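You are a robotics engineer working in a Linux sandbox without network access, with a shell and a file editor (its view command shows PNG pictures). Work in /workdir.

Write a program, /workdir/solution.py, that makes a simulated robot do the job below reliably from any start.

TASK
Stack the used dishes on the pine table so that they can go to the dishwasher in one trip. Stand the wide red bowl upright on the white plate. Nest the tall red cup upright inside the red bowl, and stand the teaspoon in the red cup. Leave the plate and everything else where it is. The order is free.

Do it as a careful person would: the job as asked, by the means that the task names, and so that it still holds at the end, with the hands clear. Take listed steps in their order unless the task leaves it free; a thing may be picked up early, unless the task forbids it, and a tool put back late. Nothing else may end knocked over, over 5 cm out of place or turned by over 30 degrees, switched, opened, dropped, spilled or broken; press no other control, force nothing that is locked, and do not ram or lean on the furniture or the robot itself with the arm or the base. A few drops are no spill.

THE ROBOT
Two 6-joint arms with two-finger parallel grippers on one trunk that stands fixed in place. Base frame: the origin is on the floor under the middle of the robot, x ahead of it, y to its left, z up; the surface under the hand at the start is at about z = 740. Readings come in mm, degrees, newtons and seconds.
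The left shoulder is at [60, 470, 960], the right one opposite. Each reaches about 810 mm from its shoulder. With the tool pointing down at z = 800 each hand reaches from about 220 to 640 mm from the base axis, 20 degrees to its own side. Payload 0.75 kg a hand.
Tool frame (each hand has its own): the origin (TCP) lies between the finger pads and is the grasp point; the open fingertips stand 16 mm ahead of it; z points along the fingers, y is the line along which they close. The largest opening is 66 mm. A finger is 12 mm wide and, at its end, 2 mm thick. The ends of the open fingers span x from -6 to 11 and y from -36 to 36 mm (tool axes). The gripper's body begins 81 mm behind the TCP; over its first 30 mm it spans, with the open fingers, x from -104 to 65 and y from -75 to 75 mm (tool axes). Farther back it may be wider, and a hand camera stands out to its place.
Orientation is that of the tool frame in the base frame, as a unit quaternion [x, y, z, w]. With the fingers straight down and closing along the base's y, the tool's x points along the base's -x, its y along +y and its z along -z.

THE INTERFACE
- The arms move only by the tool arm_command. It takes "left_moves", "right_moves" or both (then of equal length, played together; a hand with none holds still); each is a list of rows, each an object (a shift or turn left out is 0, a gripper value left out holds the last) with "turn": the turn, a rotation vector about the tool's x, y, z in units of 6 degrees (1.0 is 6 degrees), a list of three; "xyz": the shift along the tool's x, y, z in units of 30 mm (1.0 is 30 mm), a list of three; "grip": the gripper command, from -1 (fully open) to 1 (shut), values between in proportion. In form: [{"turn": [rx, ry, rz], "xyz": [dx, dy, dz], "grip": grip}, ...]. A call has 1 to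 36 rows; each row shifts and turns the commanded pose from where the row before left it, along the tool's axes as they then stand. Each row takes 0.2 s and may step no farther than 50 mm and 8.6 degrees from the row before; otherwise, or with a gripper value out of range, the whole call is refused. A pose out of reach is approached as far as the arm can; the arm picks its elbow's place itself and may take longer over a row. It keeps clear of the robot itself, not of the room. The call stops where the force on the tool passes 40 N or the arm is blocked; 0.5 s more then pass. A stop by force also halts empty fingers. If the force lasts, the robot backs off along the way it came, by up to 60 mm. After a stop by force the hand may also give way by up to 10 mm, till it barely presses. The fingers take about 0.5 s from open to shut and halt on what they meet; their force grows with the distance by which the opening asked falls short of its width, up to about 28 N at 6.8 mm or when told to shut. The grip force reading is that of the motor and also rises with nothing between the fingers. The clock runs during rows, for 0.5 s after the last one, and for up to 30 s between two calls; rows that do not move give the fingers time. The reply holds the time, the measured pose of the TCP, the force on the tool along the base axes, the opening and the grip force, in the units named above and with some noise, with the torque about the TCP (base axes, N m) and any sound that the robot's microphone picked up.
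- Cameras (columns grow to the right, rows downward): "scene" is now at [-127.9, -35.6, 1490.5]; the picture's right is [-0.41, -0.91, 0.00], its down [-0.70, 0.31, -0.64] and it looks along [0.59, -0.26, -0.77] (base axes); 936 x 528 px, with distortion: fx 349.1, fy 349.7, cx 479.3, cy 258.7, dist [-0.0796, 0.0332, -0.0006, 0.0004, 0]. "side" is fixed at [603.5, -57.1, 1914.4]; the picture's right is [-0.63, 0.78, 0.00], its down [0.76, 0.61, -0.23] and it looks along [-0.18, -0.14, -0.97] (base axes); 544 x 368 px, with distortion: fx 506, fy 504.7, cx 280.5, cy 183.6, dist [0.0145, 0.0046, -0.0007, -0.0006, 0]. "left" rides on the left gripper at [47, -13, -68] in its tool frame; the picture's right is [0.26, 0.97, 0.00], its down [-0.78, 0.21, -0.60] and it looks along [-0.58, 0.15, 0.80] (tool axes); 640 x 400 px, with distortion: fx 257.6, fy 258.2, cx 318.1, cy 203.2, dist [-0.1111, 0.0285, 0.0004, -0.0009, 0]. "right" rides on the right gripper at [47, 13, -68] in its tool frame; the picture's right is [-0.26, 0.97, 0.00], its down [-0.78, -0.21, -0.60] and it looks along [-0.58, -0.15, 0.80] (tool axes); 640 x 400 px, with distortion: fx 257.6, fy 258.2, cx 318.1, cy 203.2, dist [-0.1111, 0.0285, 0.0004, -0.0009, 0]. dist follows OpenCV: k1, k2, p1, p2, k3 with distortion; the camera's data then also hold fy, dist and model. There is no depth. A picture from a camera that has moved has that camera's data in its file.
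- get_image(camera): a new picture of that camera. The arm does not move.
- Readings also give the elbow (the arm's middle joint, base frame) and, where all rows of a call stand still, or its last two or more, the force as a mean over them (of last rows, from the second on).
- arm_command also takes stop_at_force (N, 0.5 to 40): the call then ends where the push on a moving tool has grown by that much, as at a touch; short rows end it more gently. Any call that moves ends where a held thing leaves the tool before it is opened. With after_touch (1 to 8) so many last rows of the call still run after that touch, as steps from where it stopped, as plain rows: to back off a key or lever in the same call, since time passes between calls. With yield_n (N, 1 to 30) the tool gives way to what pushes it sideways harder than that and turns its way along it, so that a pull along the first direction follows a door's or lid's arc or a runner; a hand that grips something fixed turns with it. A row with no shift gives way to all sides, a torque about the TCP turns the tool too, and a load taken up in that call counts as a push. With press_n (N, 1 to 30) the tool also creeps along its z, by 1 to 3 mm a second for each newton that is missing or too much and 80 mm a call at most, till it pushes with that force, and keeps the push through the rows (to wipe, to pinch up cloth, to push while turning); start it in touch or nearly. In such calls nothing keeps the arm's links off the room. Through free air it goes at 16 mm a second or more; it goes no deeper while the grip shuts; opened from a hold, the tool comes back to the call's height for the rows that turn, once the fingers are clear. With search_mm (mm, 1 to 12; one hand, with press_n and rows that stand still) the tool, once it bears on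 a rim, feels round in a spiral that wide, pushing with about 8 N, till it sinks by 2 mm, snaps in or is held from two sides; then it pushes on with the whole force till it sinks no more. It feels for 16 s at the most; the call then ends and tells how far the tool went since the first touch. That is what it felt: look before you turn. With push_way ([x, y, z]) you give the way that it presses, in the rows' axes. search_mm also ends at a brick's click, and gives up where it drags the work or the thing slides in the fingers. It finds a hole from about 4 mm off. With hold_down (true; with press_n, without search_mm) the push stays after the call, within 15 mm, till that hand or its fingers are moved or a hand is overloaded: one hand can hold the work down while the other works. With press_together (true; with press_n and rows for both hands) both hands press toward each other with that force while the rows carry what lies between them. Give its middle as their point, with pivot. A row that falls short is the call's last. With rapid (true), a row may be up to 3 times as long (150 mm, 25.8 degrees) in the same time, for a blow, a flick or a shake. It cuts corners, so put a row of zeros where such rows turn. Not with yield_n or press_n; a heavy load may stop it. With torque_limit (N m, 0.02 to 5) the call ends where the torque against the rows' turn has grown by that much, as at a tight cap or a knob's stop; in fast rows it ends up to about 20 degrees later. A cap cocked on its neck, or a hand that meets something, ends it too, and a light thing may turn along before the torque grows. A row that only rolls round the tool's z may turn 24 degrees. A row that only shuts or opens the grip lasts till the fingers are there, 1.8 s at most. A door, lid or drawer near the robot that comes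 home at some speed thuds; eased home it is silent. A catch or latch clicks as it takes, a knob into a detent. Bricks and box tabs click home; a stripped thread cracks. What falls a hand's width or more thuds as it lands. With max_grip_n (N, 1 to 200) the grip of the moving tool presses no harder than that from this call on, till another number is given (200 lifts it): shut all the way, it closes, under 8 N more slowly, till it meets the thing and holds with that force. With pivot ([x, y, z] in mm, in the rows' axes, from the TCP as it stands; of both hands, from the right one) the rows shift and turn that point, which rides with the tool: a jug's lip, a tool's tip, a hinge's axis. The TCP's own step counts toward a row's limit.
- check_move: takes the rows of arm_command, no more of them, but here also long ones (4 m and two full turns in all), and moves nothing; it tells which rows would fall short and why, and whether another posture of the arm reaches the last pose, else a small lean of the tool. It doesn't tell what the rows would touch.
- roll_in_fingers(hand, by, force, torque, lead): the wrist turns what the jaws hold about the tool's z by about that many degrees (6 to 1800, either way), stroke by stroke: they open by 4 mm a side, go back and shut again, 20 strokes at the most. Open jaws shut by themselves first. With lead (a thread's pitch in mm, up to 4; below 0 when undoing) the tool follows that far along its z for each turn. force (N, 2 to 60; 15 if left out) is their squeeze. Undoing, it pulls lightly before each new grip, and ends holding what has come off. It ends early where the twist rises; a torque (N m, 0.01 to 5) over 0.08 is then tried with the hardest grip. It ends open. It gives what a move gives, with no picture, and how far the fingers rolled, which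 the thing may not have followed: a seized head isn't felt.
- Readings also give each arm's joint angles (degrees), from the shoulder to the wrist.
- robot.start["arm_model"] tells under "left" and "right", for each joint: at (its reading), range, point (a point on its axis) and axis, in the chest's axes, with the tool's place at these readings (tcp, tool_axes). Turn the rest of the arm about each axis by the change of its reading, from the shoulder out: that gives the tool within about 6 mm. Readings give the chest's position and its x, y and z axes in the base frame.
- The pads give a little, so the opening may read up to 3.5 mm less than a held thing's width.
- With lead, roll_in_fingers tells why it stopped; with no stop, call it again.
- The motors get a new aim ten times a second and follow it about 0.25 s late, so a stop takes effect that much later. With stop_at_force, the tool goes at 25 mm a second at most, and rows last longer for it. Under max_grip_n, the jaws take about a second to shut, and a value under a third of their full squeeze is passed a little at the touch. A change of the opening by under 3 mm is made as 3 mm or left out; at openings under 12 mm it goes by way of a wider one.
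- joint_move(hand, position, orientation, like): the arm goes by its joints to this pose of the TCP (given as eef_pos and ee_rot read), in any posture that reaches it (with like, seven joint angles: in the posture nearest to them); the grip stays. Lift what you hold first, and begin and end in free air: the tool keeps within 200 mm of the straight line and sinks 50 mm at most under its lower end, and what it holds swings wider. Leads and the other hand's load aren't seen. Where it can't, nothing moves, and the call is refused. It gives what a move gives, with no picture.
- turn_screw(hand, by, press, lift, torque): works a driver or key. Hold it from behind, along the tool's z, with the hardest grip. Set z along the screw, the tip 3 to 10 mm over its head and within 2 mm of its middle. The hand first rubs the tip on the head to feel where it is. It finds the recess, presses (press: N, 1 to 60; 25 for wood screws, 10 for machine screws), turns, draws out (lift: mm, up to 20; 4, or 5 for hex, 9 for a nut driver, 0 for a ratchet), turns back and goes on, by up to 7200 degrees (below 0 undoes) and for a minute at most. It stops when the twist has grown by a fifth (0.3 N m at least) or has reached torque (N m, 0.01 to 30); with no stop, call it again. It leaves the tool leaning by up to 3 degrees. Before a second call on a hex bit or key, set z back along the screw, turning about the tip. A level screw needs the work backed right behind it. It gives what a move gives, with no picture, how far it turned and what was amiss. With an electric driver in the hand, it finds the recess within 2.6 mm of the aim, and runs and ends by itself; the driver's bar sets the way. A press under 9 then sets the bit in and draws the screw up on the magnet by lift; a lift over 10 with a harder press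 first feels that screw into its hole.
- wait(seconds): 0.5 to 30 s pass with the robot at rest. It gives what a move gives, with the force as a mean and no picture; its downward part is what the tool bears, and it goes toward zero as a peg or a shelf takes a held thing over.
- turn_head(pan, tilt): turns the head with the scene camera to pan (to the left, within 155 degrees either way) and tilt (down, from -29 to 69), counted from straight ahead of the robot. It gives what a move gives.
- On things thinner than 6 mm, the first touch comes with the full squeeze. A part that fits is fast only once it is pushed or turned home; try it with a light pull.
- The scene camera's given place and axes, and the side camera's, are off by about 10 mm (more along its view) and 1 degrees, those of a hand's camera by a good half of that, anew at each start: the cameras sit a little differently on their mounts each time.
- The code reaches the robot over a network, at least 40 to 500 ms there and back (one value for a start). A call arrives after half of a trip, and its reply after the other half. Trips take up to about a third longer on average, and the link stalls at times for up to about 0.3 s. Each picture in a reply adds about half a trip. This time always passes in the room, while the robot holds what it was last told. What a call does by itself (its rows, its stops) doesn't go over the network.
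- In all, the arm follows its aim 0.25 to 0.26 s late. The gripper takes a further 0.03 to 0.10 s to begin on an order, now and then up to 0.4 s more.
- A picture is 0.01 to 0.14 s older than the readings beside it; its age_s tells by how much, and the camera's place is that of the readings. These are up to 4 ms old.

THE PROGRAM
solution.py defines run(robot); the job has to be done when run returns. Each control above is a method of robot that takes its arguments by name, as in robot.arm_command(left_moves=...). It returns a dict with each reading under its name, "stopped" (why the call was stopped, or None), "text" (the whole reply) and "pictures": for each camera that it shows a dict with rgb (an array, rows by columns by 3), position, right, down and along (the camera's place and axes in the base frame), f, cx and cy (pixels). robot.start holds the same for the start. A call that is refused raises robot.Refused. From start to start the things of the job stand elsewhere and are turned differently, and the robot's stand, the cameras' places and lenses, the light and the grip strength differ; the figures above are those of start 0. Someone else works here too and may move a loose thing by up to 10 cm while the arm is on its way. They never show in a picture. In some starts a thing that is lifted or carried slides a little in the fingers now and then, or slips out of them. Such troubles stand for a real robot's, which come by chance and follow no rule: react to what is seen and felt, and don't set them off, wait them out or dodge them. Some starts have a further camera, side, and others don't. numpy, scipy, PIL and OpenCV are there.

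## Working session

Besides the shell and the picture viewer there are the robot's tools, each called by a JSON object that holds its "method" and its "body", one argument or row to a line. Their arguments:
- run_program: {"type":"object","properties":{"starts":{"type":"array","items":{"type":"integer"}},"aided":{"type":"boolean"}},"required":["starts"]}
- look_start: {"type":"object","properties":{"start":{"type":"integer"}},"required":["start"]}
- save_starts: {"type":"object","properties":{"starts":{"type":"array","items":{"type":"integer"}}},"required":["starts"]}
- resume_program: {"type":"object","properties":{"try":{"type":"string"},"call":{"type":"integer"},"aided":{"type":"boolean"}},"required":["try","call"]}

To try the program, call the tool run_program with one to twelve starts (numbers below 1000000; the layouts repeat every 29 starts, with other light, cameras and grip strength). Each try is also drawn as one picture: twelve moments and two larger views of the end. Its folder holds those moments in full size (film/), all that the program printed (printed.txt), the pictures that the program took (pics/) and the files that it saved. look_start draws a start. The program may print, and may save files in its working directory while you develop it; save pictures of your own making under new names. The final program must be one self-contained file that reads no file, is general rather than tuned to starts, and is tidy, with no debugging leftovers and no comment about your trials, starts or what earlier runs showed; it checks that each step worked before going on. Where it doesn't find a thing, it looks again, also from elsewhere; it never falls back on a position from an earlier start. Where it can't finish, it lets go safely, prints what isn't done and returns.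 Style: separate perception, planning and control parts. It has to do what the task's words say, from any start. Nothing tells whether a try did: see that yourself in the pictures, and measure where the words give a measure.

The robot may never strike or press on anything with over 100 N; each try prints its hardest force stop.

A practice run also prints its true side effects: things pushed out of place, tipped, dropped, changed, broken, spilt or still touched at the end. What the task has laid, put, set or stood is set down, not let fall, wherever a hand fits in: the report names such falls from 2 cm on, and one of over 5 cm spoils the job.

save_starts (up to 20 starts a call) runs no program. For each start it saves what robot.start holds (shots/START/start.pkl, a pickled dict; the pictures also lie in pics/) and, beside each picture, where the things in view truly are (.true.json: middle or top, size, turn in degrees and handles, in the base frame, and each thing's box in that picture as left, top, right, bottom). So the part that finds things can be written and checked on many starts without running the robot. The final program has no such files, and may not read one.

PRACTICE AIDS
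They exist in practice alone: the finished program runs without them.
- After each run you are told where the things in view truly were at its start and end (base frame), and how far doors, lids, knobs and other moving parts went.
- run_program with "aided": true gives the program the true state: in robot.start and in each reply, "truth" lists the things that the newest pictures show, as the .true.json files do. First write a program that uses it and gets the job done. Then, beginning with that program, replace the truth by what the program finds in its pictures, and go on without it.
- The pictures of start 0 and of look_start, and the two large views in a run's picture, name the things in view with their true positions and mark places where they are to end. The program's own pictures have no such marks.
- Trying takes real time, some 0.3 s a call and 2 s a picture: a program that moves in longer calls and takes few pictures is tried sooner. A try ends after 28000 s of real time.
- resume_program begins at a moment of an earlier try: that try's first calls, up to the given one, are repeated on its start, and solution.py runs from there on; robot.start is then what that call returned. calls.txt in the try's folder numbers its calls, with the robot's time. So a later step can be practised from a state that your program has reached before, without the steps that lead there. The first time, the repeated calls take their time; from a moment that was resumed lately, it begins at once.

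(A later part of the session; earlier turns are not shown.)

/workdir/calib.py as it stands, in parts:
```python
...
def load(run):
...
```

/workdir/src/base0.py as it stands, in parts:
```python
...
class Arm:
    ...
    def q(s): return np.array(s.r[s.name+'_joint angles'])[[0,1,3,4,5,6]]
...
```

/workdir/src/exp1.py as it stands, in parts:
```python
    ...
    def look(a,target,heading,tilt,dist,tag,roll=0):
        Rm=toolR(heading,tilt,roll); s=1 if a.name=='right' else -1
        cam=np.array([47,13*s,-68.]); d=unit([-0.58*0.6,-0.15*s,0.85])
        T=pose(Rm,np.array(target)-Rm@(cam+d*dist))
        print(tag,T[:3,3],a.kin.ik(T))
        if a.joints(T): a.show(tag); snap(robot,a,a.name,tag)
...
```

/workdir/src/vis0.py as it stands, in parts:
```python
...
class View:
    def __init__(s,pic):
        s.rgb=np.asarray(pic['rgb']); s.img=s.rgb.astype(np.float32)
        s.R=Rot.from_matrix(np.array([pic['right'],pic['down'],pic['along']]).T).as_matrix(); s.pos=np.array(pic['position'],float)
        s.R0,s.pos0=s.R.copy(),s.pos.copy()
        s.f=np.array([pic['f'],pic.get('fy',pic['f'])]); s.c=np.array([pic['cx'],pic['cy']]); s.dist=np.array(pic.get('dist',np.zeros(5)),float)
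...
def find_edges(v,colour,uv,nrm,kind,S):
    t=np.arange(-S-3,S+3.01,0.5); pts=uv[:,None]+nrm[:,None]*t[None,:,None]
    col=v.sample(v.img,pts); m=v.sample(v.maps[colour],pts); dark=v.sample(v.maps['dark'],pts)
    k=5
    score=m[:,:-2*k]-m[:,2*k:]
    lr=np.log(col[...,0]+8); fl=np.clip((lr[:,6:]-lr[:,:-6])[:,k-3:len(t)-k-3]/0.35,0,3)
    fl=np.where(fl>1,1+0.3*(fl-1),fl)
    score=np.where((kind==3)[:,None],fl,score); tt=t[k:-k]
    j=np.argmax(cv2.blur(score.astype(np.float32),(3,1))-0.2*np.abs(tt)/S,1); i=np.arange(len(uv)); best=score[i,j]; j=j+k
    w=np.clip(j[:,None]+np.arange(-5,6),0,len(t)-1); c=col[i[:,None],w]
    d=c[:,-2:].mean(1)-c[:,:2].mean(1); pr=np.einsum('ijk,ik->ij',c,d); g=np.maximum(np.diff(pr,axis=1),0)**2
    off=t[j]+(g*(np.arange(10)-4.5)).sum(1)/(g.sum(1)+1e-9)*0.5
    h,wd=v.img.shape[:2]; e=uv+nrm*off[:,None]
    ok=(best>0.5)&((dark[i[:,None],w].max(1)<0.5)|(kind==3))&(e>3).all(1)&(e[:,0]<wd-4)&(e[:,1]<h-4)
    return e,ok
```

View /workdir/v/a.png

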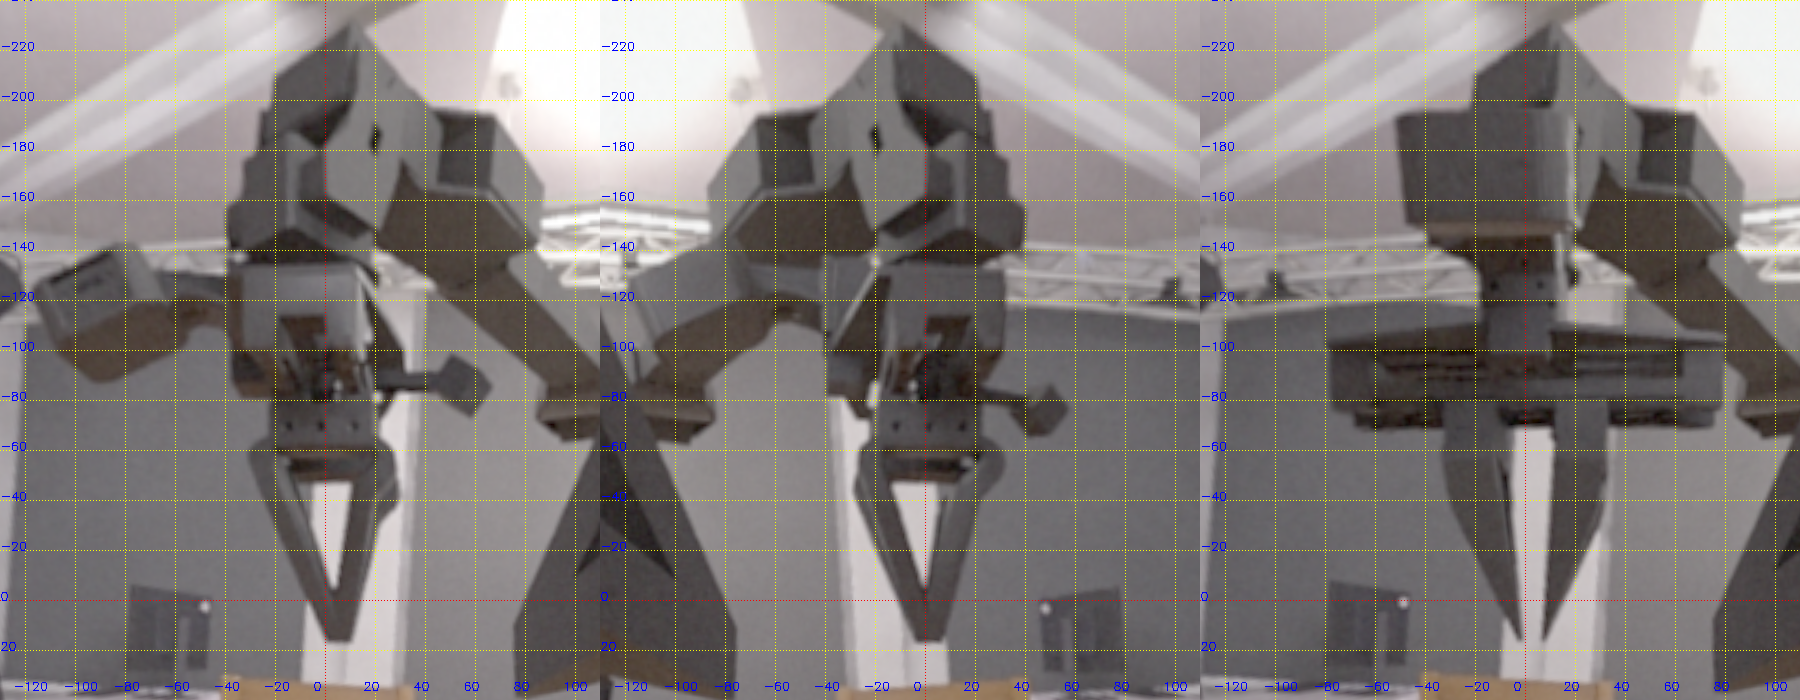

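```bash
cd /workdir
cat > src/p1_geometry.py <<'E'
"""Stack the dishes: the bowl on the plate, the cup in the bowl, the teaspoon in the cup.

Parts: geometry and models, perception, planning, control, and the job itself.
Units are mm and degrees; poses are 4 x 4 matrices in the base frame.
"""
from dataclasses import dataclass, field, replace
from itertools import product

import cv2
import numpy as np
from scipy.spatial.transform import Rotation

# ======================================================================================
# Geometry and models
# ======================================================================================

X, Y, Z = np.eye(3)
SIDES = ("left", "right")
TABLE_Z = 740.0
PLATFORM_TOP, PLATFORM_FRONT = 833.0, 192.0  # the slab that the arms stand on


class Trouble(Exception):
    """A step did not work; the job looks again and tries anew."""


def unit(v):
    return v / np.maximum(np.linalg.norm(v, axis=-1, keepdims=True), 1e-9)


def grid(*axes):
    """All combinations of the values on the axes, one to a row."""
    return np.stack(np.meshgrid(*axes, indexing="ij"), -1).reshape(-1, len(axes)).astype(float)


def span(half, step):
    return np.arange(-half, half + step / 2, step)


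def shift(offset):
    offset = np.asarray(offset, float)
    pose = np.tile(np.eye(4), offset.shape[:-1] + (1, 1))
    pose[..., :3, 3] = offset
    return pose


def spin(rotvec):
    """The pose that turns by a rotation vector."""
    rotvec = np.asarray(rotvec, float)
    pose = shift(np.zeros(rotvec.shape))
    matrices = Rotation.from_rotvec(np.nan_to_num(rotvec).reshape(-1, 3), degrees=True).as_matrix()
    pose[..., :3, :3] = matrices.reshape(rotvec.shape + (3,))
    return pose


def turn(axis, angle):
    return spin(np.asarray(angle, float)[..., None] * axis)


def rotvec_of(pose):
    return Rotation.from_matrix(pose[..., :3, :3]).as_rotvec(degrees=True)


def inverse(pose):
    back = shift(np.zeros(pose.shape[:-2] + (3,)))
    back[..., :3, :3] = np.swapaxes(pose[..., :3, :3], -1, -2)
    return back @ shift(-pose[..., :3, 3])


def carry(pose, points):
    """Points (n, 3) given in the frames of the poses, in the base frame."""
    return points @ np.swapaxes(pose[..., :3, :3], -1, -2) + pose[..., None, :3, 3]


def twist_about(point, twist):
    """The motion that turns by twist[:3] about the point and shifts by twist[3:]."""
    return shift(point + twist[3:]) @ spin(twist[:3]) @ shift(-point)


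def blend(start, end, parts):
    """Poses on the straight way from one pose to another."""
    parts = np.asarray(parts, float)[:, None]
    poses = start @ spin(parts * rotvec_of(inverse(start) @ end))
    poses[:, :3, 3] = start[:3, 3] + parts * (end[:3, 3] - start[:3, 3])
    return poses


def angle_between(a, b):
    return np.degrees(np.arccos(np.clip(np.sum(unit(a) * unit(b), -1), -1, 1)))


def circle(radius, height, count):
    a = np.arange(count) * 2 * np.pi / count
    return np.c_[radius * np.cos(a), radius * np.sin(a), np.full(count, float(height))]


@dataclass(frozen=True)
class Shape:
    """A dish as a thin shell of revolution about z, with its foot at z = 0."""

    name: str
    colour: str
    heights: tuple
    radii: tuple
    floor_radius: float
    floor_height: float

    @property
    def height(self):
        return self.heights[-1]

    @property
    def rim(self):
        return self.radii[-1]

    def radius(self, z):
        return np.interp(z, self.heights, self.radii)

    def slope(self, z):
        return (self.radius(z + 1) - self.radius(z - 1)) / 2

    def skin(self, scale=1.0):
        """Points spread over the wall."""
        levels = np.linspace(3, self.height - 1, 6)
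        return np.concatenate([circle(self.radius(z) * scale, z, 16) for z in levels])

    def distance(self, points):
        """Distance from points in the dish's frame to its wall or floor."""
        z, r = points[..., 2], np.hypot(points[..., 0], points[..., 1])
        beyond = np.maximum(np.maximum(z - self.height, -z), 0)
        wall = np.hypot(beyond, r - self.radius(z) + WALL / 2) - WALL / 2
        floor = np.hypot(np.maximum(r - self.floor_radius, 0),
                         np.maximum(np.maximum(z - self.floor_height, -z), 0))
        return np.minimum(wall, floor)


WALL = 2.5
PLATE = Shape("plate", "white", (0, 9, 20), (60, 70, 99.7), 62, 9)
BOWL = Shape("bowl", "red", (0, 6, 15, 25, 40, 55, 72, 89),
             (28, 29.7, 31.2, 34.2, 40.3, 46.4, 53.9, 63.1), 26.3, 8)
CUP = Shape("cup", "red", (0, 6, 40, 75, 110, 146), (28.4, 31.5, 32.7, 33.5, 34.3, 35.5), 28.4, 7)
SUPPORT = {BOWL: PLATE, CUP: BOWL}
SEAT = {BOWL: 9.0, CUP: 20.0}  # height of a dish's foot over the foot of its support


@dataclass
class Dish:
    """A dish, and how sure its pose is: across (mm), in height (mm) and in tilt (degrees)."""

    shape: Shape
    pose: np.ndarray
    doubt: tuple = (30.0, 0.3, 0.1)

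    @property
    def foot(self):
        return self.pose[:3, 3]

    @property
    def tilt(self):
        return angle_between(self.pose[:3, 2], Z)

    def local(self, points):
        return (points - self.foot) @ self.pose[:3, :3]


# The hand in the tool frame. A finger's cross-sections are: z, least x, greatest x, thickness.
FULL_OPENING = 66.0
FINGER = np.array([[16, -2, 9, 2], [0, -7, 12, 7], [-20, -15, 18, 15], [-40, -23, 27, 24],
                   [-60, -28, 28, 27]], float)
PAD_X = 3.5
HAND_BALLS = np.array(
    [[0, y, -88, 27] for y in (-58, -30, 0, 30, 58)]
    + [[50, y, -78, 17] for y in (-13, 13)]
    + [[-88, 0, -113, 32], [-50, 0, -115, 25], [0, 0, -125, 38], [0, 0, -165, 40], [0, 0, -200, 42]],
    float)


def finger_points(opening):
    """Points along the edges of both fingers."""
    z = np.r_[16:-24:-5, -24:-61:-9]
    low, high, thick = (np.interp(-z, -FINGER[:, 0], FINGER[:, k]) for k in (1, 2, 3))
    return np.concatenate([np.c_[x, sign * (opening / 2 + y), z]
                           for x in (low, high) for y in (0 * z, thick) for sign in (-1, 1)])


class Kinematics:
    """A six-joint arm with a roll, pitch, roll wrist. All methods take batches."""

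    JOINTS = [0, 1, 3, 4, 5, 6]  # the third of the seven readings is a fixed joint
    LINK_TO_TOOL = turn(Y, 90)

    def __init__(self, model, chest):
        points, axes = np.array(model["point"]), np.array(model["axis"])
        self.shoulder = points[1] + chest
        upper = points[3] - points[1]
        self.upper = np.linalg.norm(upper)
        self.fore = np.linalg.norm(points[5] - points[3])
        self.hand = np.linalg.norm(model["tcp"] - points[5])
        self.sense = np.sign(axes[0][2])
        self.crank = np.degrees(np.arcsin(unit(upper) @ np.cross(axes[1], Z))) - model["at"][1]
        self.low, self.high = np.array(model["range"])[self.JOINTS].T

    def frames(self, q):
        """The frame after each joint, with x along the link, and last the tool's."""
        waist = shift(self.shoulder) @ turn(Z, self.sense * q[..., 0])
        upper = waist @ turn(Y, q[..., 1] + self.crank - 90)
        fore = upper @ shift(self.upper * X) @ turn(Y, q[..., 2] - self.crank)
        rolled = fore @ shift(self.fore * X) @ turn(X, self.sense * q[..., 3])
        pitched = rolled @ turn(Y, q[..., 4])
        hand = pitched @ turn(X, self.sense * q[..., 5])
        return waist, upper, fore, rolled, pitched, hand, hand @ shift(self.hand * X) @ self.LINK_TO_TOOL

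    def forward(self, q):
        return self.frames(q)[-1]

    def twists(self, q, point):
        """For each joint, the turn and the shift of the point that one degree gives (6 x 6)."""
        columns = []
        for frame, axis in zip(self.frames(q), (Z * self.sense, Y, Y, X * self.sense, Y, X * self.sense)):
            axis = frame[:3, :3] @ axis
            columns.append(np.r_[axis, np.radians(np.cross(axis, point - frame[:3, 3]))])
        return np.array(columns).T

    def solve(self, pose):
        """Joint angles for a pose of the tool, elbow up and wrist bent down; NaN out of reach."""
        wrist = pose[..., :3, 3] - self.hand * pose[..., :3, 2] - self.shoulder
        reach = np.linalg.norm(wrist, axis=-1)
        reach = np.where((reach < self.upper + self.fore) & (reach > 100), reach, np.nan)
        waist = np.degrees(np.arctan2(wrist[..., 1], wrist[..., 0]))
        lift = np.arccos((self.upper**2 + reach**2 - self.fore**2) / (2 * self.upper * reach))
        bend = np.arccos((reach**2 - self.upper**2 - self.fore**2) / (2 * self.upper * self.fore))
        shoulder = 90 - np.degrees(np.arcsin(wrist[..., 2] / reach) + lift) - self.crank
        elbow = np.degrees(bend) + self.crank
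        rest = turn(Y, 90 - shoulder - elbow) @ turn(Z, -waist) @ pose @ inverse(self.LINK_TO_TOOL)
        pitch = np.degrees(np.arccos(np.clip(rest[..., 0, 0], -1, 1)))
        roll = np.degrees(np.arctan2(rest[..., 1, 0], -rest[..., 2, 0]))
        twist = np.degrees(np.arctan2(rest[..., 0, 1], rest[..., 0, 2]))
        return np.stack([self.sense * waist, shoulder, elbow, self.sense * roll, pitch, self.sense * twist], -1)


E
cat > src/p2_perception.py <<'E'
# ======================================================================================
# Perception
# ======================================================================================

def ramp(value, zero, one):
    return np.clip((value - zero) / (one - zero), 0, 1).astype(np.float32)


class View:
    """A picture, its camera, and for each pixel how much it looks like each material."""

    def __init__(self, camera, picture, joints=None):
        self.camera, self.joints = camera, joints
        self.image = np.asarray(picture["rgb"], np.float32)
        self.size = np.array(self.image.shape[1::-1])
        axes = np.array([picture["right"], picture["down"], picture["along"]]).T
        self.given = shift(picture["position"]) @ spin(Rotation.from_matrix(axes).as_rotvec(degrees=True))
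        self.pose = self.given
        self.focus = np.array([picture["f"], picture.get("fy", picture["f"])], float)
        self.centre = np.array([picture["cx"], picture["cy"]], float)
        self.lens = np.array(picture.get("dist", np.zeros(5)), float)
        self.maps = self._materials()

    def _materials(self):
        r, g, b = cv2.GaussianBlur(self.image, (0, 0), 0.7).transpose(2, 0, 1)
        pine = (r > 50) & (g > 0.5 * r) & (g < 0.78 * r) & (b < 0.5 * r)
        level = 110.0
        if pine.sum() > 2000:  # the table top sets the white balance and the exposure
            g = g * 0.65 / np.median(g[pine] / r[pine])
            b = b * 0.34 / np.median(b[pine] / r[pine])
            level = np.median(r[pine])
        green, blue, light = (g + 3) / (r + 4), b / (r + 4), r / level
        pink = ramp((g - b) / np.maximum(r - b, 1), 0.22, 0.1) * ramp(green, 0.75, 0.6) * ramp(light, 0.7, 1)
        red = np.maximum(ramp(green, 0.56, 0.36), pink) * ramp(r - g, 6, 14)
        return {
            "red": red,
            "white": ramp(b / level, 0.55, 1.05) * ramp(blue, 0.6, 0.75) * (1 - red),
            "dark": ramp(light, 0.8, 0.6) * ramp(green, 0.5, 0.6) * ramp(blue, 0.45, 0.6),
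            "wood": ramp(green, 0.46, 0.54) * ramp(green, 0.9, 0.82) * ramp(blue, 0.7, 0.55) * (1 - red),
        }

    @property
    def eye(self):
        return self.pose[:3, 3]

    def project(self, points):
        return self.pixels((points - self.eye) @ self.pose[:3, :3])

    def pixels(self, points):
        """Pixels of points in the camera's frame; what lies behind it lands far outside."""
        depth = np.maximum(points[..., 2], 1e-3)
        x, y = np.clip(points[..., 0] / depth, -3, 3), np.clip(points[..., 1] / depth, -3, 3)
        k1, k2, p1, p2, k3 = self.lens
        r2 = np.minimum(x * x + y * y, 4)
        gain = 1 + r2 * (k1 + r2 * (k2 + r2 * k3))
        bent = np.stack([x * gain + 2 * p1 * x * y + p2 * (r2 + 2 * x * x),
                         y * gain + p1 * (r2 + 2 * y * y) + 2 * p2 * x * y], -1)
        return bent * self.focus + self.centre

    def onto_plane(self, pixels, height):
        """Where the rays through the pixels meet a level plane."""
        matrix = np.array([[self.focus[0], 0, self.centre[0]], [0, self.focus[1], self.centre[1]], [0, 0, 1]])
        flat = cv2.undistortPoints(np.asarray(pixels, float).reshape(-1, 1, 2), matrix, self.lens)[:, 0]
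        rays = np.c_[flat, np.ones(len(flat))] @ self.pose[:3, :3].T
        return self.eye + rays * ((height - self.eye[2]) / np.minimum(rays[:, 2:], -1e-3))

    def shows(self, pixels, border=3):
        return ((pixels > border) & (pixels < self.size - 1 - border)).all(-1)

    def silhouette(self, dish, grow=0):
        """Mask of the pixels that a dish covers."""
        mask = np.zeros(self.image.shape[:2], np.uint8)
        rings = [self.project(carry(dish.pose, circle(r + grow, z, 32)))
                 for z, r in zip(dish.shape.heights, dish.shape.radii)]
        for pair in zip(rings, rings[1:]):
            cv2.fillConvexPoly(mask, cv2.convexHull(np.round(np.concatenate(pair)).astype(np.int32)), 1)
        return mask


def sample(layer, pixels):
    """Bilinear look-up at pixels of any shape; zero outside the picture."""
    flat = pixels.reshape(-1, 2).astype(np.float32)
    padded = np.zeros((-(-max(len(flat), 1) // 1024) * 1024, 2), np.float32)
    padded[:len(flat)] = flat
    values = cv2.remap(layer, padded.reshape(-1, 1024, 2), None, cv2.INTER_LINEAR)
    return values.reshape((len(padded),) + layer.shape[2:])[:len(flat)].reshape(pixels.shape[:-1] + layer.shape[2:])


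def climb(score, start, steps, rounds=3):
    """Maximise score(rows of parameters) on ever finer grids round the start."""
    best, steps = np.array(start, float), np.array(steps, float)
    offsets = grid(*[span(2, 1)] * len(best))
    offsets = offsets[np.argsort(np.abs(offsets).sum(1), kind="stable")]
    for _ in range(rounds):
        trials = best + offsets * steps
        scores = score(trials)
        best, steps = trials[np.argmax(scores)], steps / 2
    return best, scores.max()


# ---- Dishes: a coarse search by colour, then a fit of their outlines -----------------

def hidden(shape, eye, points, hollow=False):
    """Which points a dish hides from the eye, all in the dish's frame."""
    way = points[:, None] + unit(eye - points)[:, None] * (1.5 + 260 * np.linspace(0, 1, 40) ** 2)[:, None]
    level = (way[..., 2] > 0) & (way[..., 2] < shape.height)
    outside = np.hypot(way[..., 0], way[..., 1]) - shape.radius(way[..., 2])
    within = (level & (outside < -0.7)).any(1)
    return within & (level & (outside > -WALL)).any(1) if hollow else within


def outline(shape, eye):
    """Points on a dish's outline and inner floor edge, their tangents, and which are of the floor."""
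    points = [circle(shape.rim, shape.height, 90)]
    if shape.colour == "white":
        return points[0], np.cross(Z, points[0]), np.zeros(90, bool)
    points.append(circle(shape.radii[0], 0, 44))
    tangents = [np.cross(Z, ring) for ring in points]
    z = np.arange(2.0, shape.height - 1, 4)
    cosine = (shape.radius(z) + shape.slope(z) * (eye[2] - z)) / max(np.hypot(*eye[:2]), 1e-3)
    z, cosine = z[np.abs(cosine) < 0.97], cosine[np.abs(cosine) < 0.97]
    for sign in (-1, 1):
        a = np.arctan2(eye[1], eye[0]) + sign * np.arccos(cosine)
        points.append(np.c_[shape.radius(z) * np.cos(a), shape.radius(z) * np.sin(a), z])
        tangents.append(np.c_[shape.slope(z) * np.cos(a), shape.slope(z) * np.sin(a), np.ones(len(z))])
    points, tangents = np.concatenate(points), np.concatenate(tangents)
    keep = ~hidden(shape, eye, points)
    for behind in (8, 25, 90):  # an edge in front of the same dish has too little contrast
        keep &= ~hidden(shape, eye, points + behind * unit(points - eye))
    floor = circle(shape.floor_radius, shape.floor_height, 44)
    floor = floor[~hidden(shape, eye, floor, hollow=True)]
    return (np.r_[points[keep], floor], np.r_[tangents[keep], np.cross(Z, floor)],
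            np.arange(keep.sum() + len(floor)) >= keep.sum())


@dataclass
class Edges:
    """Outline points of a dish, with the edge pixels and normals that were found for them."""

    points: np.ndarray
    pixels: np.ndarray
    normals: np.ndarray
    expected: int  # how many outline points were in clear view


def find_edges(view, dish, others, reach):
    """Look for a dish's edges up to reach pixels to both sides of where they should be."""
    points, tangents, floor = outline(dish.shape, dish.local(view.eye))
    world = carry(dish.pose, points)
    keep = view.shows(view.project(world)) & ~(floor & (reach > 4 or len(others) > 2))
    for other in others:
        if other.shape is not PLATE:
            keep &= ~hidden(other.shape, other.local(view.eye), other.local(world), hollow=True)
    points, tangents, floor = points[keep], tangents[keep], floor[keep]
    pixels = view.project(world[keep])
    along = unit(view.project(carry(dish.pose, points + 0.1 * unit(tangents))) - pixels)
    normals = along[:, ::-1] * [1, -1]
    outward = view.project(carry(dish.pose, points * [1.01, 1.01, 1])) - pixels
    normals *= np.sign(np.sum(normals * outward, 1))[:, None]

    offsets = span(reach + 2.5, 0.5)
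    line = pixels[:, None] + normals[:, None] * offsets[:, None]
    colours, member, dark = (sample(layer, line) for layer in
                             (view.image, view.maps[dish.shape.colour], view.maps["dark"]))
    shade = np.log(colours[..., 0] + 8)
    step = np.where(floor[:, None], np.tanh((shade[:, 8:-2] - shade[:, 2:-8]) / 0.4), member[:, :-10] - member[:, 10:])
    best = np.argmax(step - 0.2 * np.abs(offsets[5:-5]) / reach, 1)
    rows, window = np.arange(len(points))[:, None], best[:, None] + np.arange(11)
    near = colours[rows, window]
    profile = np.einsum("ijk,ik->ij", near, near[:, -2:].mean(1) - near[:, :2].mean(1))
    weights = np.maximum(np.diff(profile), 0) ** 2
    offset = offsets[best + 5] + weights @ span(2.25, 0.5) / (weights.sum(1) + 1e-9)
    found = pixels + normals * offset[:, None]
    good = (step[rows[:, 0], best] > 0.5) & (floor | (dark[rows, window].max(1) < 0.5)) & view.shows(found)

    covered = dark.max(1) >= 0.5
    for other in others:
        if other.shape.colour == dish.shape.colour:
            covered |= sample(view.silhouette(other, 2).astype(np.float32), pixels) > 0.5
    return Edges(points[good], found[good], normals[good], int(np.sum(good | ~(covered | floor))))


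def evidence(view, shape, others, blur=0.0):
    """Per pixel: 1 where it has the dish's colour, 0 where something may hide it, else -1."""
    layer = 2 * view.maps[shape.colour] - 1
    layer = np.where(layer < 0, layer * (1 - view.maps["dark"]), layer)
    if shape is PLATE:
        layer *= 1 - view.maps["red"]
    for other in others:
        if other.shape.colour == shape.colour:
            layer *= 1 - view.silhouette(other, 2)
    return cv2.GaussianBlur(layer, (0, 0), blur) if blur else layer


def likeness(view, layer, shape, poses):
    """How well a dish in each of the poses agrees with the evidence; 1 is a full match."""
    def mean(values, points, judge=lambda v: v):
        seen = carry(inverse(view.pose) @ poses, points)
        return judge(sample(values, view.pixels(seen))).mean(-1)

    def strict(v):
        return np.where(v < 0, 2.5 * v, v)

    if shape is not PLATE:
        return mean(layer, shape.skin(0.93), strict)
    face = np.r_[circle(0.93 * shape.rim, shape.height, 32), circle(0.6 * shape.rim, shape.floor_height, 12)]
    halo = circle(1.15 * shape.rim, shape.height, 32)
    return np.minimum(mean(layer, face, strict), 2 * mean(view.maps["wood"], halo)) \
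        - 0.5 * mean(view.maps["white"], halo)


class Rig:
    """Estimates where the hands and the cameras truly are, from pictures of the dishes.

    The state holds the scene camera's twist, and for each arm its joint offsets, the shift
    of its base and the twist of its camera on the mount. It is refined with every good look.
    """

    ARM_SPREAD = [1, 0.8, 1, 2.5, 2.5, 4] + [4] * 3 + [0.6] * 3 + [7] * 3
    SPREAD = np.array([1.2] * 3 + [14] * 3 + ARM_SPREAD * 2)
    VIEW_SPREAD = {"scene": [0.05] * 3 + [0.7] * 3, "left": [0.3] * 3 + [1.5] * 3, "right": [0.3] * 3 + [1.5] * 3}

    def __init__(self, kinematics):
        self.kinematics = kinematics
        self.state = np.zeros(len(self.SPREAD))
        self.information = np.diag(1 / self.SPREAD**2)

    @staticmethod
    def _slots(side):
        first = 6 + 15 * SIDES.index(side)
        return slice(first, first + 6), slice(first + 6, first + 9), slice(first + 9, first + 15)

    def hand_pose(self, side, joints):
        offsets, base, _ = self._slots(side)
        return shift(self.state[base]) @ self.kinematics[side].forward(joints + self.state[offsets])

    def joints_for(self, side, pose):
        offsets, base, _ = self._slots(side)
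        return self.kinematics[side].solve(shift(-self.state[base]) @ pose) - self.state[offsets]

    def learn_mount(self, side, displacement):
        """Take in a direct measurement of a hand camera's shift, given in the camera's axes."""
        rows = np.zeros((3, len(self.state)))
        rows[:, self._slots(side)[2]] = np.c_[[[0, 1.6, 0], [-1.6, 0, 0], [0, 0, 0]], np.eye(3)]
        self.information = self.information + rows.T @ rows
        self.state = self.state + np.linalg.solve(self.information, rows.T @ (displacement - rows @ self.state))

    def place(self, view, state=None):
        """Set a view's camera pose. Returns how its twist depends on the state."""
        state = self.state if state is None else state
        pose, slopes, mount = view.given, np.zeros((6, len(state))), slice(0, 6)
        if view.camera in SIDES:
            arm = self.kinematics[view.camera]
            offsets, base, mount = self._slots(view.camera)
            pose = shift(state[base]) @ arm.forward(view.joints + state[offsets]) \
                @ inverse(arm.forward(view.joints)) @ pose
            slopes[:, offsets] = arm.twists(view.joints + state[offsets], pose[:3, 3])
            slopes[3:, base] = np.eye(3)
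        view.pose = pose @ shift(state[mount][3:]) @ spin(state[mount][:3])
        slopes[:, mount] = np.kron(np.eye(2), pose[:3, :3])
        return slopes

    def aim(self, view, dishes):
        """The turn of a not yet calibrated camera that brings the dishes onto their colours."""
        self.place(view)
        layers = [evidence(view, dish.shape, [], 2.0) for dish in dishes]

        def score(turns):
            back = shift(view.eye) @ spin(-turns) @ shift(-view.eye)
            return sum(likeness(view, layer, dish.shape, back @ dish.pose) for dish, layer in zip(dishes, layers))

        turns = grid(*[span(12, 2)] * 3)
        return climb(score, turns[np.argmax(score(turns) - 0.01 * np.linalg.norm(turns, axis=1))], [1] * 3, 2)[0]

    def fit(self, views, dishes, learn=False, turns=None, reaches=(9, 5, 3, 2, 2)):
        """Fit cameras and dishes to the outlines in all views at once.

        Returns the dishes and, for each, the count of outline points that match and the
        count of those that should.
        """
        known = len(self.state)
        first_dish = known + 6 * len(views)
        spread = np.concatenate([self.VIEW_SPREAD[view.camera] for view in views]
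                                + [np.array(dish.doubt)[[2, 2, 2, 0, 0, 1]] for dish in dishes])
        prior = np.diag(np.r_[np.zeros(known), 1 / spread**2])
        prior[:known, :known] = self.information
        mean = np.r_[self.state, np.zeros(len(spread))]
        guess = mean.copy()
        for i, view_turn in enumerate(turns or []):
            guess[known + 6 * i:known + 6 * i + 3] = view_turn

        def arrange():
            slopes = []
            for i, view in enumerate(views):
                own = slice(known + 6 * i, known + 6 * i + 6)
                slopes.append(np.zeros((6, len(guess))))
                slopes[i][:, :known], slopes[i][:, own] = self.place(view, guess[:known]), np.eye(6)
                view.pose = twist_about(view.eye, guess[own]) @ view.pose
            return slopes, [replace(dish, pose=twist_about(dish.foot, twist) @ dish.pose)
                            for dish, twist in zip(dishes, guess[first_dish:].reshape(-1, 6))]

        slopes, fitted = arrange()
        for reach in reaches:
            matches = {(i, j): find_edges(view, dish, fitted[:j] + fitted[j + 1:], reach)
                       for (i, view), (j, dish) in product(enumerate(views), enumerate(fitted))}
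            for _ in range(3):
                normal, pull = prior.copy(), prior @ (mean - guess)
                counts = np.zeros((len(dishes), 2))
                for (i, j), edges in matches.items():
                    world = carry(fitted[j].pose, edges.points)
                    pixels = views[i].project(world)
                    error = np.sum((pixels - edges.pixels) * edges.normals, 1)
                    gain = np.stack([np.sum((views[i].project(world + 0.1 * axis) - pixels) * edges.normals, 1)
                                     for axis in (X, Y, Z)], 1) / 0.1
                    rows = -np.c_[np.radians(np.cross(world - views[i].eye, gain)), gain] @ slopes[i]
                    rows[:, first_dish + 6 * j:first_dish + 6 * j + 6] = \
                        np.c_[np.radians(np.cross(world - fitted[j].foot, gain)), gain]
                    noise = np.hypot(0.15 * reach, 0.4 * np.linalg.norm(gain, axis=1))
                    weight = 0.25 / (noise**2 + error**2 / 4)
                    normal += rows.T @ (rows * weight[:, None])
                    pull -= rows.T @ (error * weight)
                    counts[j] += np.sum(np.abs(error) < 3 * noise), edges.expected
                guess = guess + np.linalg.solve(normal, pull)
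                slopes, fitted = arrange()

        surprise = (guess - mean) @ prior @ (guess - mean)
        if learn and counts[:, 0].sum() > 0.75 * counts[:, 1].sum() and surprise < 60:
            self.state = guess[:known]
            self.information = np.linalg.inv(np.linalg.inv(normal)[:known, :known])
        return fitted, counts


E
cat > t4.py <<'E'
import sys,pickle,json,time
exec(open('src/p1_geometry.py').read()+open('src/p2_perception.py').read())
np.set_printoptions(suppress=True,precision=1,linewidth=220)
NM={'side plate':PLATE,'red bowl':BOWL,'red cup':CUP}
for st in (0,3,20):
    s=pickle.load(open(f'shots/{st}/start.pkl','rb')); L=pickle.load(open(f'runs/005_start{st}/log.pkl','rb'))
    kin={k:Kinematics(s['arm_model'][k],np.array(s['chest position'])) for k in SIDES}; rig=Rig(kin)
    print(np.abs(kin['left'].forward(L[40]['q'])-L[40]['T']).max(), kin['left'].solve(L[40]['T'])-L[40]['q'],kin['right'].solve(L[4]['T'])-L[4]['q'])
    tr={NM[t['name']]:np.array(t['centre'][:2]+[740]) for t in L[0]['truth'] if t['name'] in NM}
    sc=View('scene',L[0]['pic']); ds=[]; t0=time.time()
    for sh in (PLATE,BOWL,CUP):
        P=shift(grid(np.arange(200,950,10),np.arange(-750,750,10),[TABLE_Z])); sco=likeness(sc,evidence(sc,sh,ds),sh,P); ds.append(Dish(sh,P[np.argmax(sco)])); print(sh.name,sco.max(),end=' ')
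    ds,c=rig.fit([sc],ds,True); print(time.time()-t0,[d.foot-tr[d.shape] for d in ds],c.ravel())
    for k in [1,31,2,32,3,33,4,34,5,35,6,36,10,40,15,45,20,50]:
        l=L[k]; v=View(l['cam'],l['pic'],l['q']); t0=time.time(); rig.place(sc)
        tn=rig.aim(v,ds); old=rig.state
        ds2,c=rig.fit([sc,v],ds,True,[np.zeros(3),tn]); 
        if old is not rig.state: ds=[Dish(d.shape,shift([*d.foot[:2],740])) for d in ds2]
        if k in(1,31,2,32,4,34,50) or old is rig.state: print(k,old is not rig.state,f'{time.time()-t0:.1f}s',tn,np.ravel([d.foot[:2]-tr[d.shape][:2] for d in ds2]),c.ravel().astype(int),rig.state[rig._slots(l['cam'])[0]])
    print(rig.state)
E
python3 t4.py
```

```text
0.43675034361353937 [-0.  -0.   0.1 -0.1 -0.   0.1] [-0.1 -0.  -0.   0.  -0.   0. ]
plate 0.99981254 bowl 0.94303846 cup 0.83351326 0.3528916835784912 [array([ 14.8, -10. ,   0.1]), array([15.6, -9.9,  0. ]), array([ 15.3, -10.3,  -0.1])] [ 78.  78. 136. 141. 139. 141.]
1 True 0.2s [ 0.5  3.  -5. ] [ 0.9 -2.2  2.8 -3.5  0.1 -4.1] [138 138 261 269 274 278] [-0.5  0.7  0.3  2.3  1.8  4.1]
31 True 0.1s [ 1.5 -1.  -2. ] [-1.7 -3.4 -2.1 -3.3 -1.2 -3.9] [114 114 259 269 280 282] [-0.3  0.1  0.   1.4  0.4 -2.3]
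2 True 0.1s [ 0.  -2.  -1.5] [-3.3 -0.2 -2.9 -0.7 -3.8 -0.6] [147 147 215 224 172 175] [-0.9  0.2 -0.5  2.6  2.7  4.9]
32 True 0.1s [0.5 0.  0. ] [-3.7 -0.4 -3.7  0.4 -2.9 -0.5] [ 77  77 251 256 269 278] [-0.5 -0.1 -0.1  1.9  0.8 -2.9]
4 True 0.2s [0.  0.5 0. ] [-2.5 -1.5 -1.7 -2.  -1.6 -2.9] [117 117 272 280 187 190] [-1.1  0.  -0.4  2.6  2.6  4.7]
34 True 0.1s [0.  0.  0.5] [-3.3 -1.5 -2.8 -2.2 -3.  -2.8] [127 127 262 271 203 205] [-0.6 -0.3  0.2  2.3  0.5 -3.3]
50 True 0.1s [0. 0. 0.] [-3.6 -1.2 -2.7 -1.7 -3.5 -2.7] [ 93  93 244 252 283 286] [-0.5 -0.2  0.2  2.2  0.5 -3.1]
[ -0.7   0.5  -0.3  -6.4   7.1 -17.6  -0.5  -0.2   0.2   2.2   0.5  -3.1   0.9   2.1   1.8  -0.    0.1   0.2   0.7   0.6   5.2  -0.8   0.   -0.5   2.6   2.7   5.    3.   -4.   -2.4   0.4  -0.2  -0.    1.1   3.7   6.9]
0.6742746074849038 [-0.  -0.1  0.   0.1 -0.1 -0. ] [ 0.  -0.   0.1  0.  -0.1  0.1]
plate 0.86015284 bowl 0.91383094 cup 0.9894816 0.28725218772888184 [array([-15.5,  -2.6,   0. ]), array([-17.5,  -4.9,  -0. ]), array([-16.8,  -3.6,   0. ])] [ 58.  58. 130. 132. 140. 140.]
1 True 0.1s [-3.   4.5  0.5] [-11.9   8.  -12.9   5.8 -13.1   7. ] [118 118 200 206 280 280] [-0.  -0.4  0.1  2.2  1.7 -2. ]
31 True 0.1s [ 3.5  0.  -1. ] [ -7.6   4.   -8.5   1.  -10.    2.3] [ 96 101 270 277 227 230] [ 0.2 -0.2  0.1 -1.6  0.4 -1. ]
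2 True 0.1s [0. 0. 0.] [-7.8  4.1 -8.3  1.2 -9.4  2.6] [114 114 259 261 255 255] [-0.3 -0.4  0.1  2.2  1.7 -2.1]
32 True 0.1s [0.  0.5 0.5] [-6.   6.4 -5.9  1.9 -9.2  3.4] [ 60  60 250 258 282 284] [ 0.1 -0.4  0.3 -1.6  0.2 -1.2]
4 True 0.1s [ 0.   0.  -0.5] [-6.9  4.  -6.7  1.1 -8.3  2.3] [102 102 237 242 222 222] [-0.5 -0.4  0.1  2.1  1.9 -2.2]
34 True 0.1s [0.5 0.  0. ] [-7.4  3.2 -8.5  1.1 -9.3  2.3] [111 111 259 261 195 196] [ 0.5 -0.2  0.4 -1.4  0.1 -0.3]
50 True 0.1s [ 0.  -0.5  0. ] [-5.4  2.  -5.5 -0.3 -6.7  0.4] [ 73  79 159 161 255 262] [ 0.5 -0.4  0.7 -1.3 -0.1 -0.3]
[ 0.2 -0.4  0.4 -6.5  4.9 22.5  0.5 -0.4  0.7 -1.3 -0.1 -0.3 -2.7  1.4  0.8  0.5  0.3  0.2 -0.5 -4.4 -2.5 -0.6 -0.5  0.2  2.   2.2 -2.4  0.1 -1.  -1.3 -0.3  0.4  0.2 -6.4 -5.1 -5.1]
0.26783005695029516 [-0.  -0.1  0.2  0.  -0.1  0.1] [0.  0.  0.  0.  0.  0.1]
plate 1.0 bowl 0.96527475 cup 0.9923299 0.31189942359924316 [array([18.1, -4. ,  0. ]), array([16.9, -4.6, -0. ]), array([18.8, -4.3, -0. ])] [ 86.  86. 130. 133. 141. 141.]
1 True 0.2s [ 1.5  2.5 -4.5] [  6.1  -6.8   5.4 -10.3   3.3  -8.8] [160 160 227 238 255 255] [-0.3  0.6  0.1  1.5  0.1  4.6]
31 True 0.1s [-2.   0.5  1. ] [ 4.2 -3.8  4.  -6.9  2.4 -5.8] [175 175 189 194 280 282] [-0.   0.4  0.1  0.8 -1.1  1.4]
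2 True 0.2s [-2.   0.5 -2.5] [ 4.6 -2.3  4.2 -4.4  3.  -3.7] [144 151 253 259 279 279] [-0.7  0.2 -0.1  0.9  0.8  5.1]
32 True 0.1s [-0.5  0.5  0.5] [ 2.3 -1.2  2.3 -2.6  1.3 -2. ] [170 170 222 231 224 226] [-0.1  0.2  0.   0.8 -0.7  1.6]
4 True 0.1s [ 0.5  0.5 -1. ] [ 0.7 -2.   0.1 -3.5 -0.7 -2.7] [162 162 226 233 234 234] [-0.5 -0.1  0.1  0.9  0.9  5.1]
34 True 0.1s [0. 0. 0.] [ 0.7 -1.9  0.4 -3.2 -0.4 -2.6] [158 158 258 266 221 222] [-0.3  0.  -0.1  0.9 -0.2  1.3]
50 True 0.1s [0. 0. 0.] [-0.  -2.5 -0.3 -3.1 -0.6 -2.9] [143 143 232 242 280 282] [ 0.1  0.  -0.3  0.6  0.2  1.9]
[-1.1 -0.7  0.5  0.   7.4  5.1  0.1  0.  -0.3  0.6  0.2  1.9  2.3  1.1 -0.9  0.1  0.2  0.1  3.1  1.5 10.1 -0.3 -0.2  0.1  0.8  1.   5.2  2.6 -1.6 -3.4  0.  -0.1  0.1  3.2  1.3 11.6]
```

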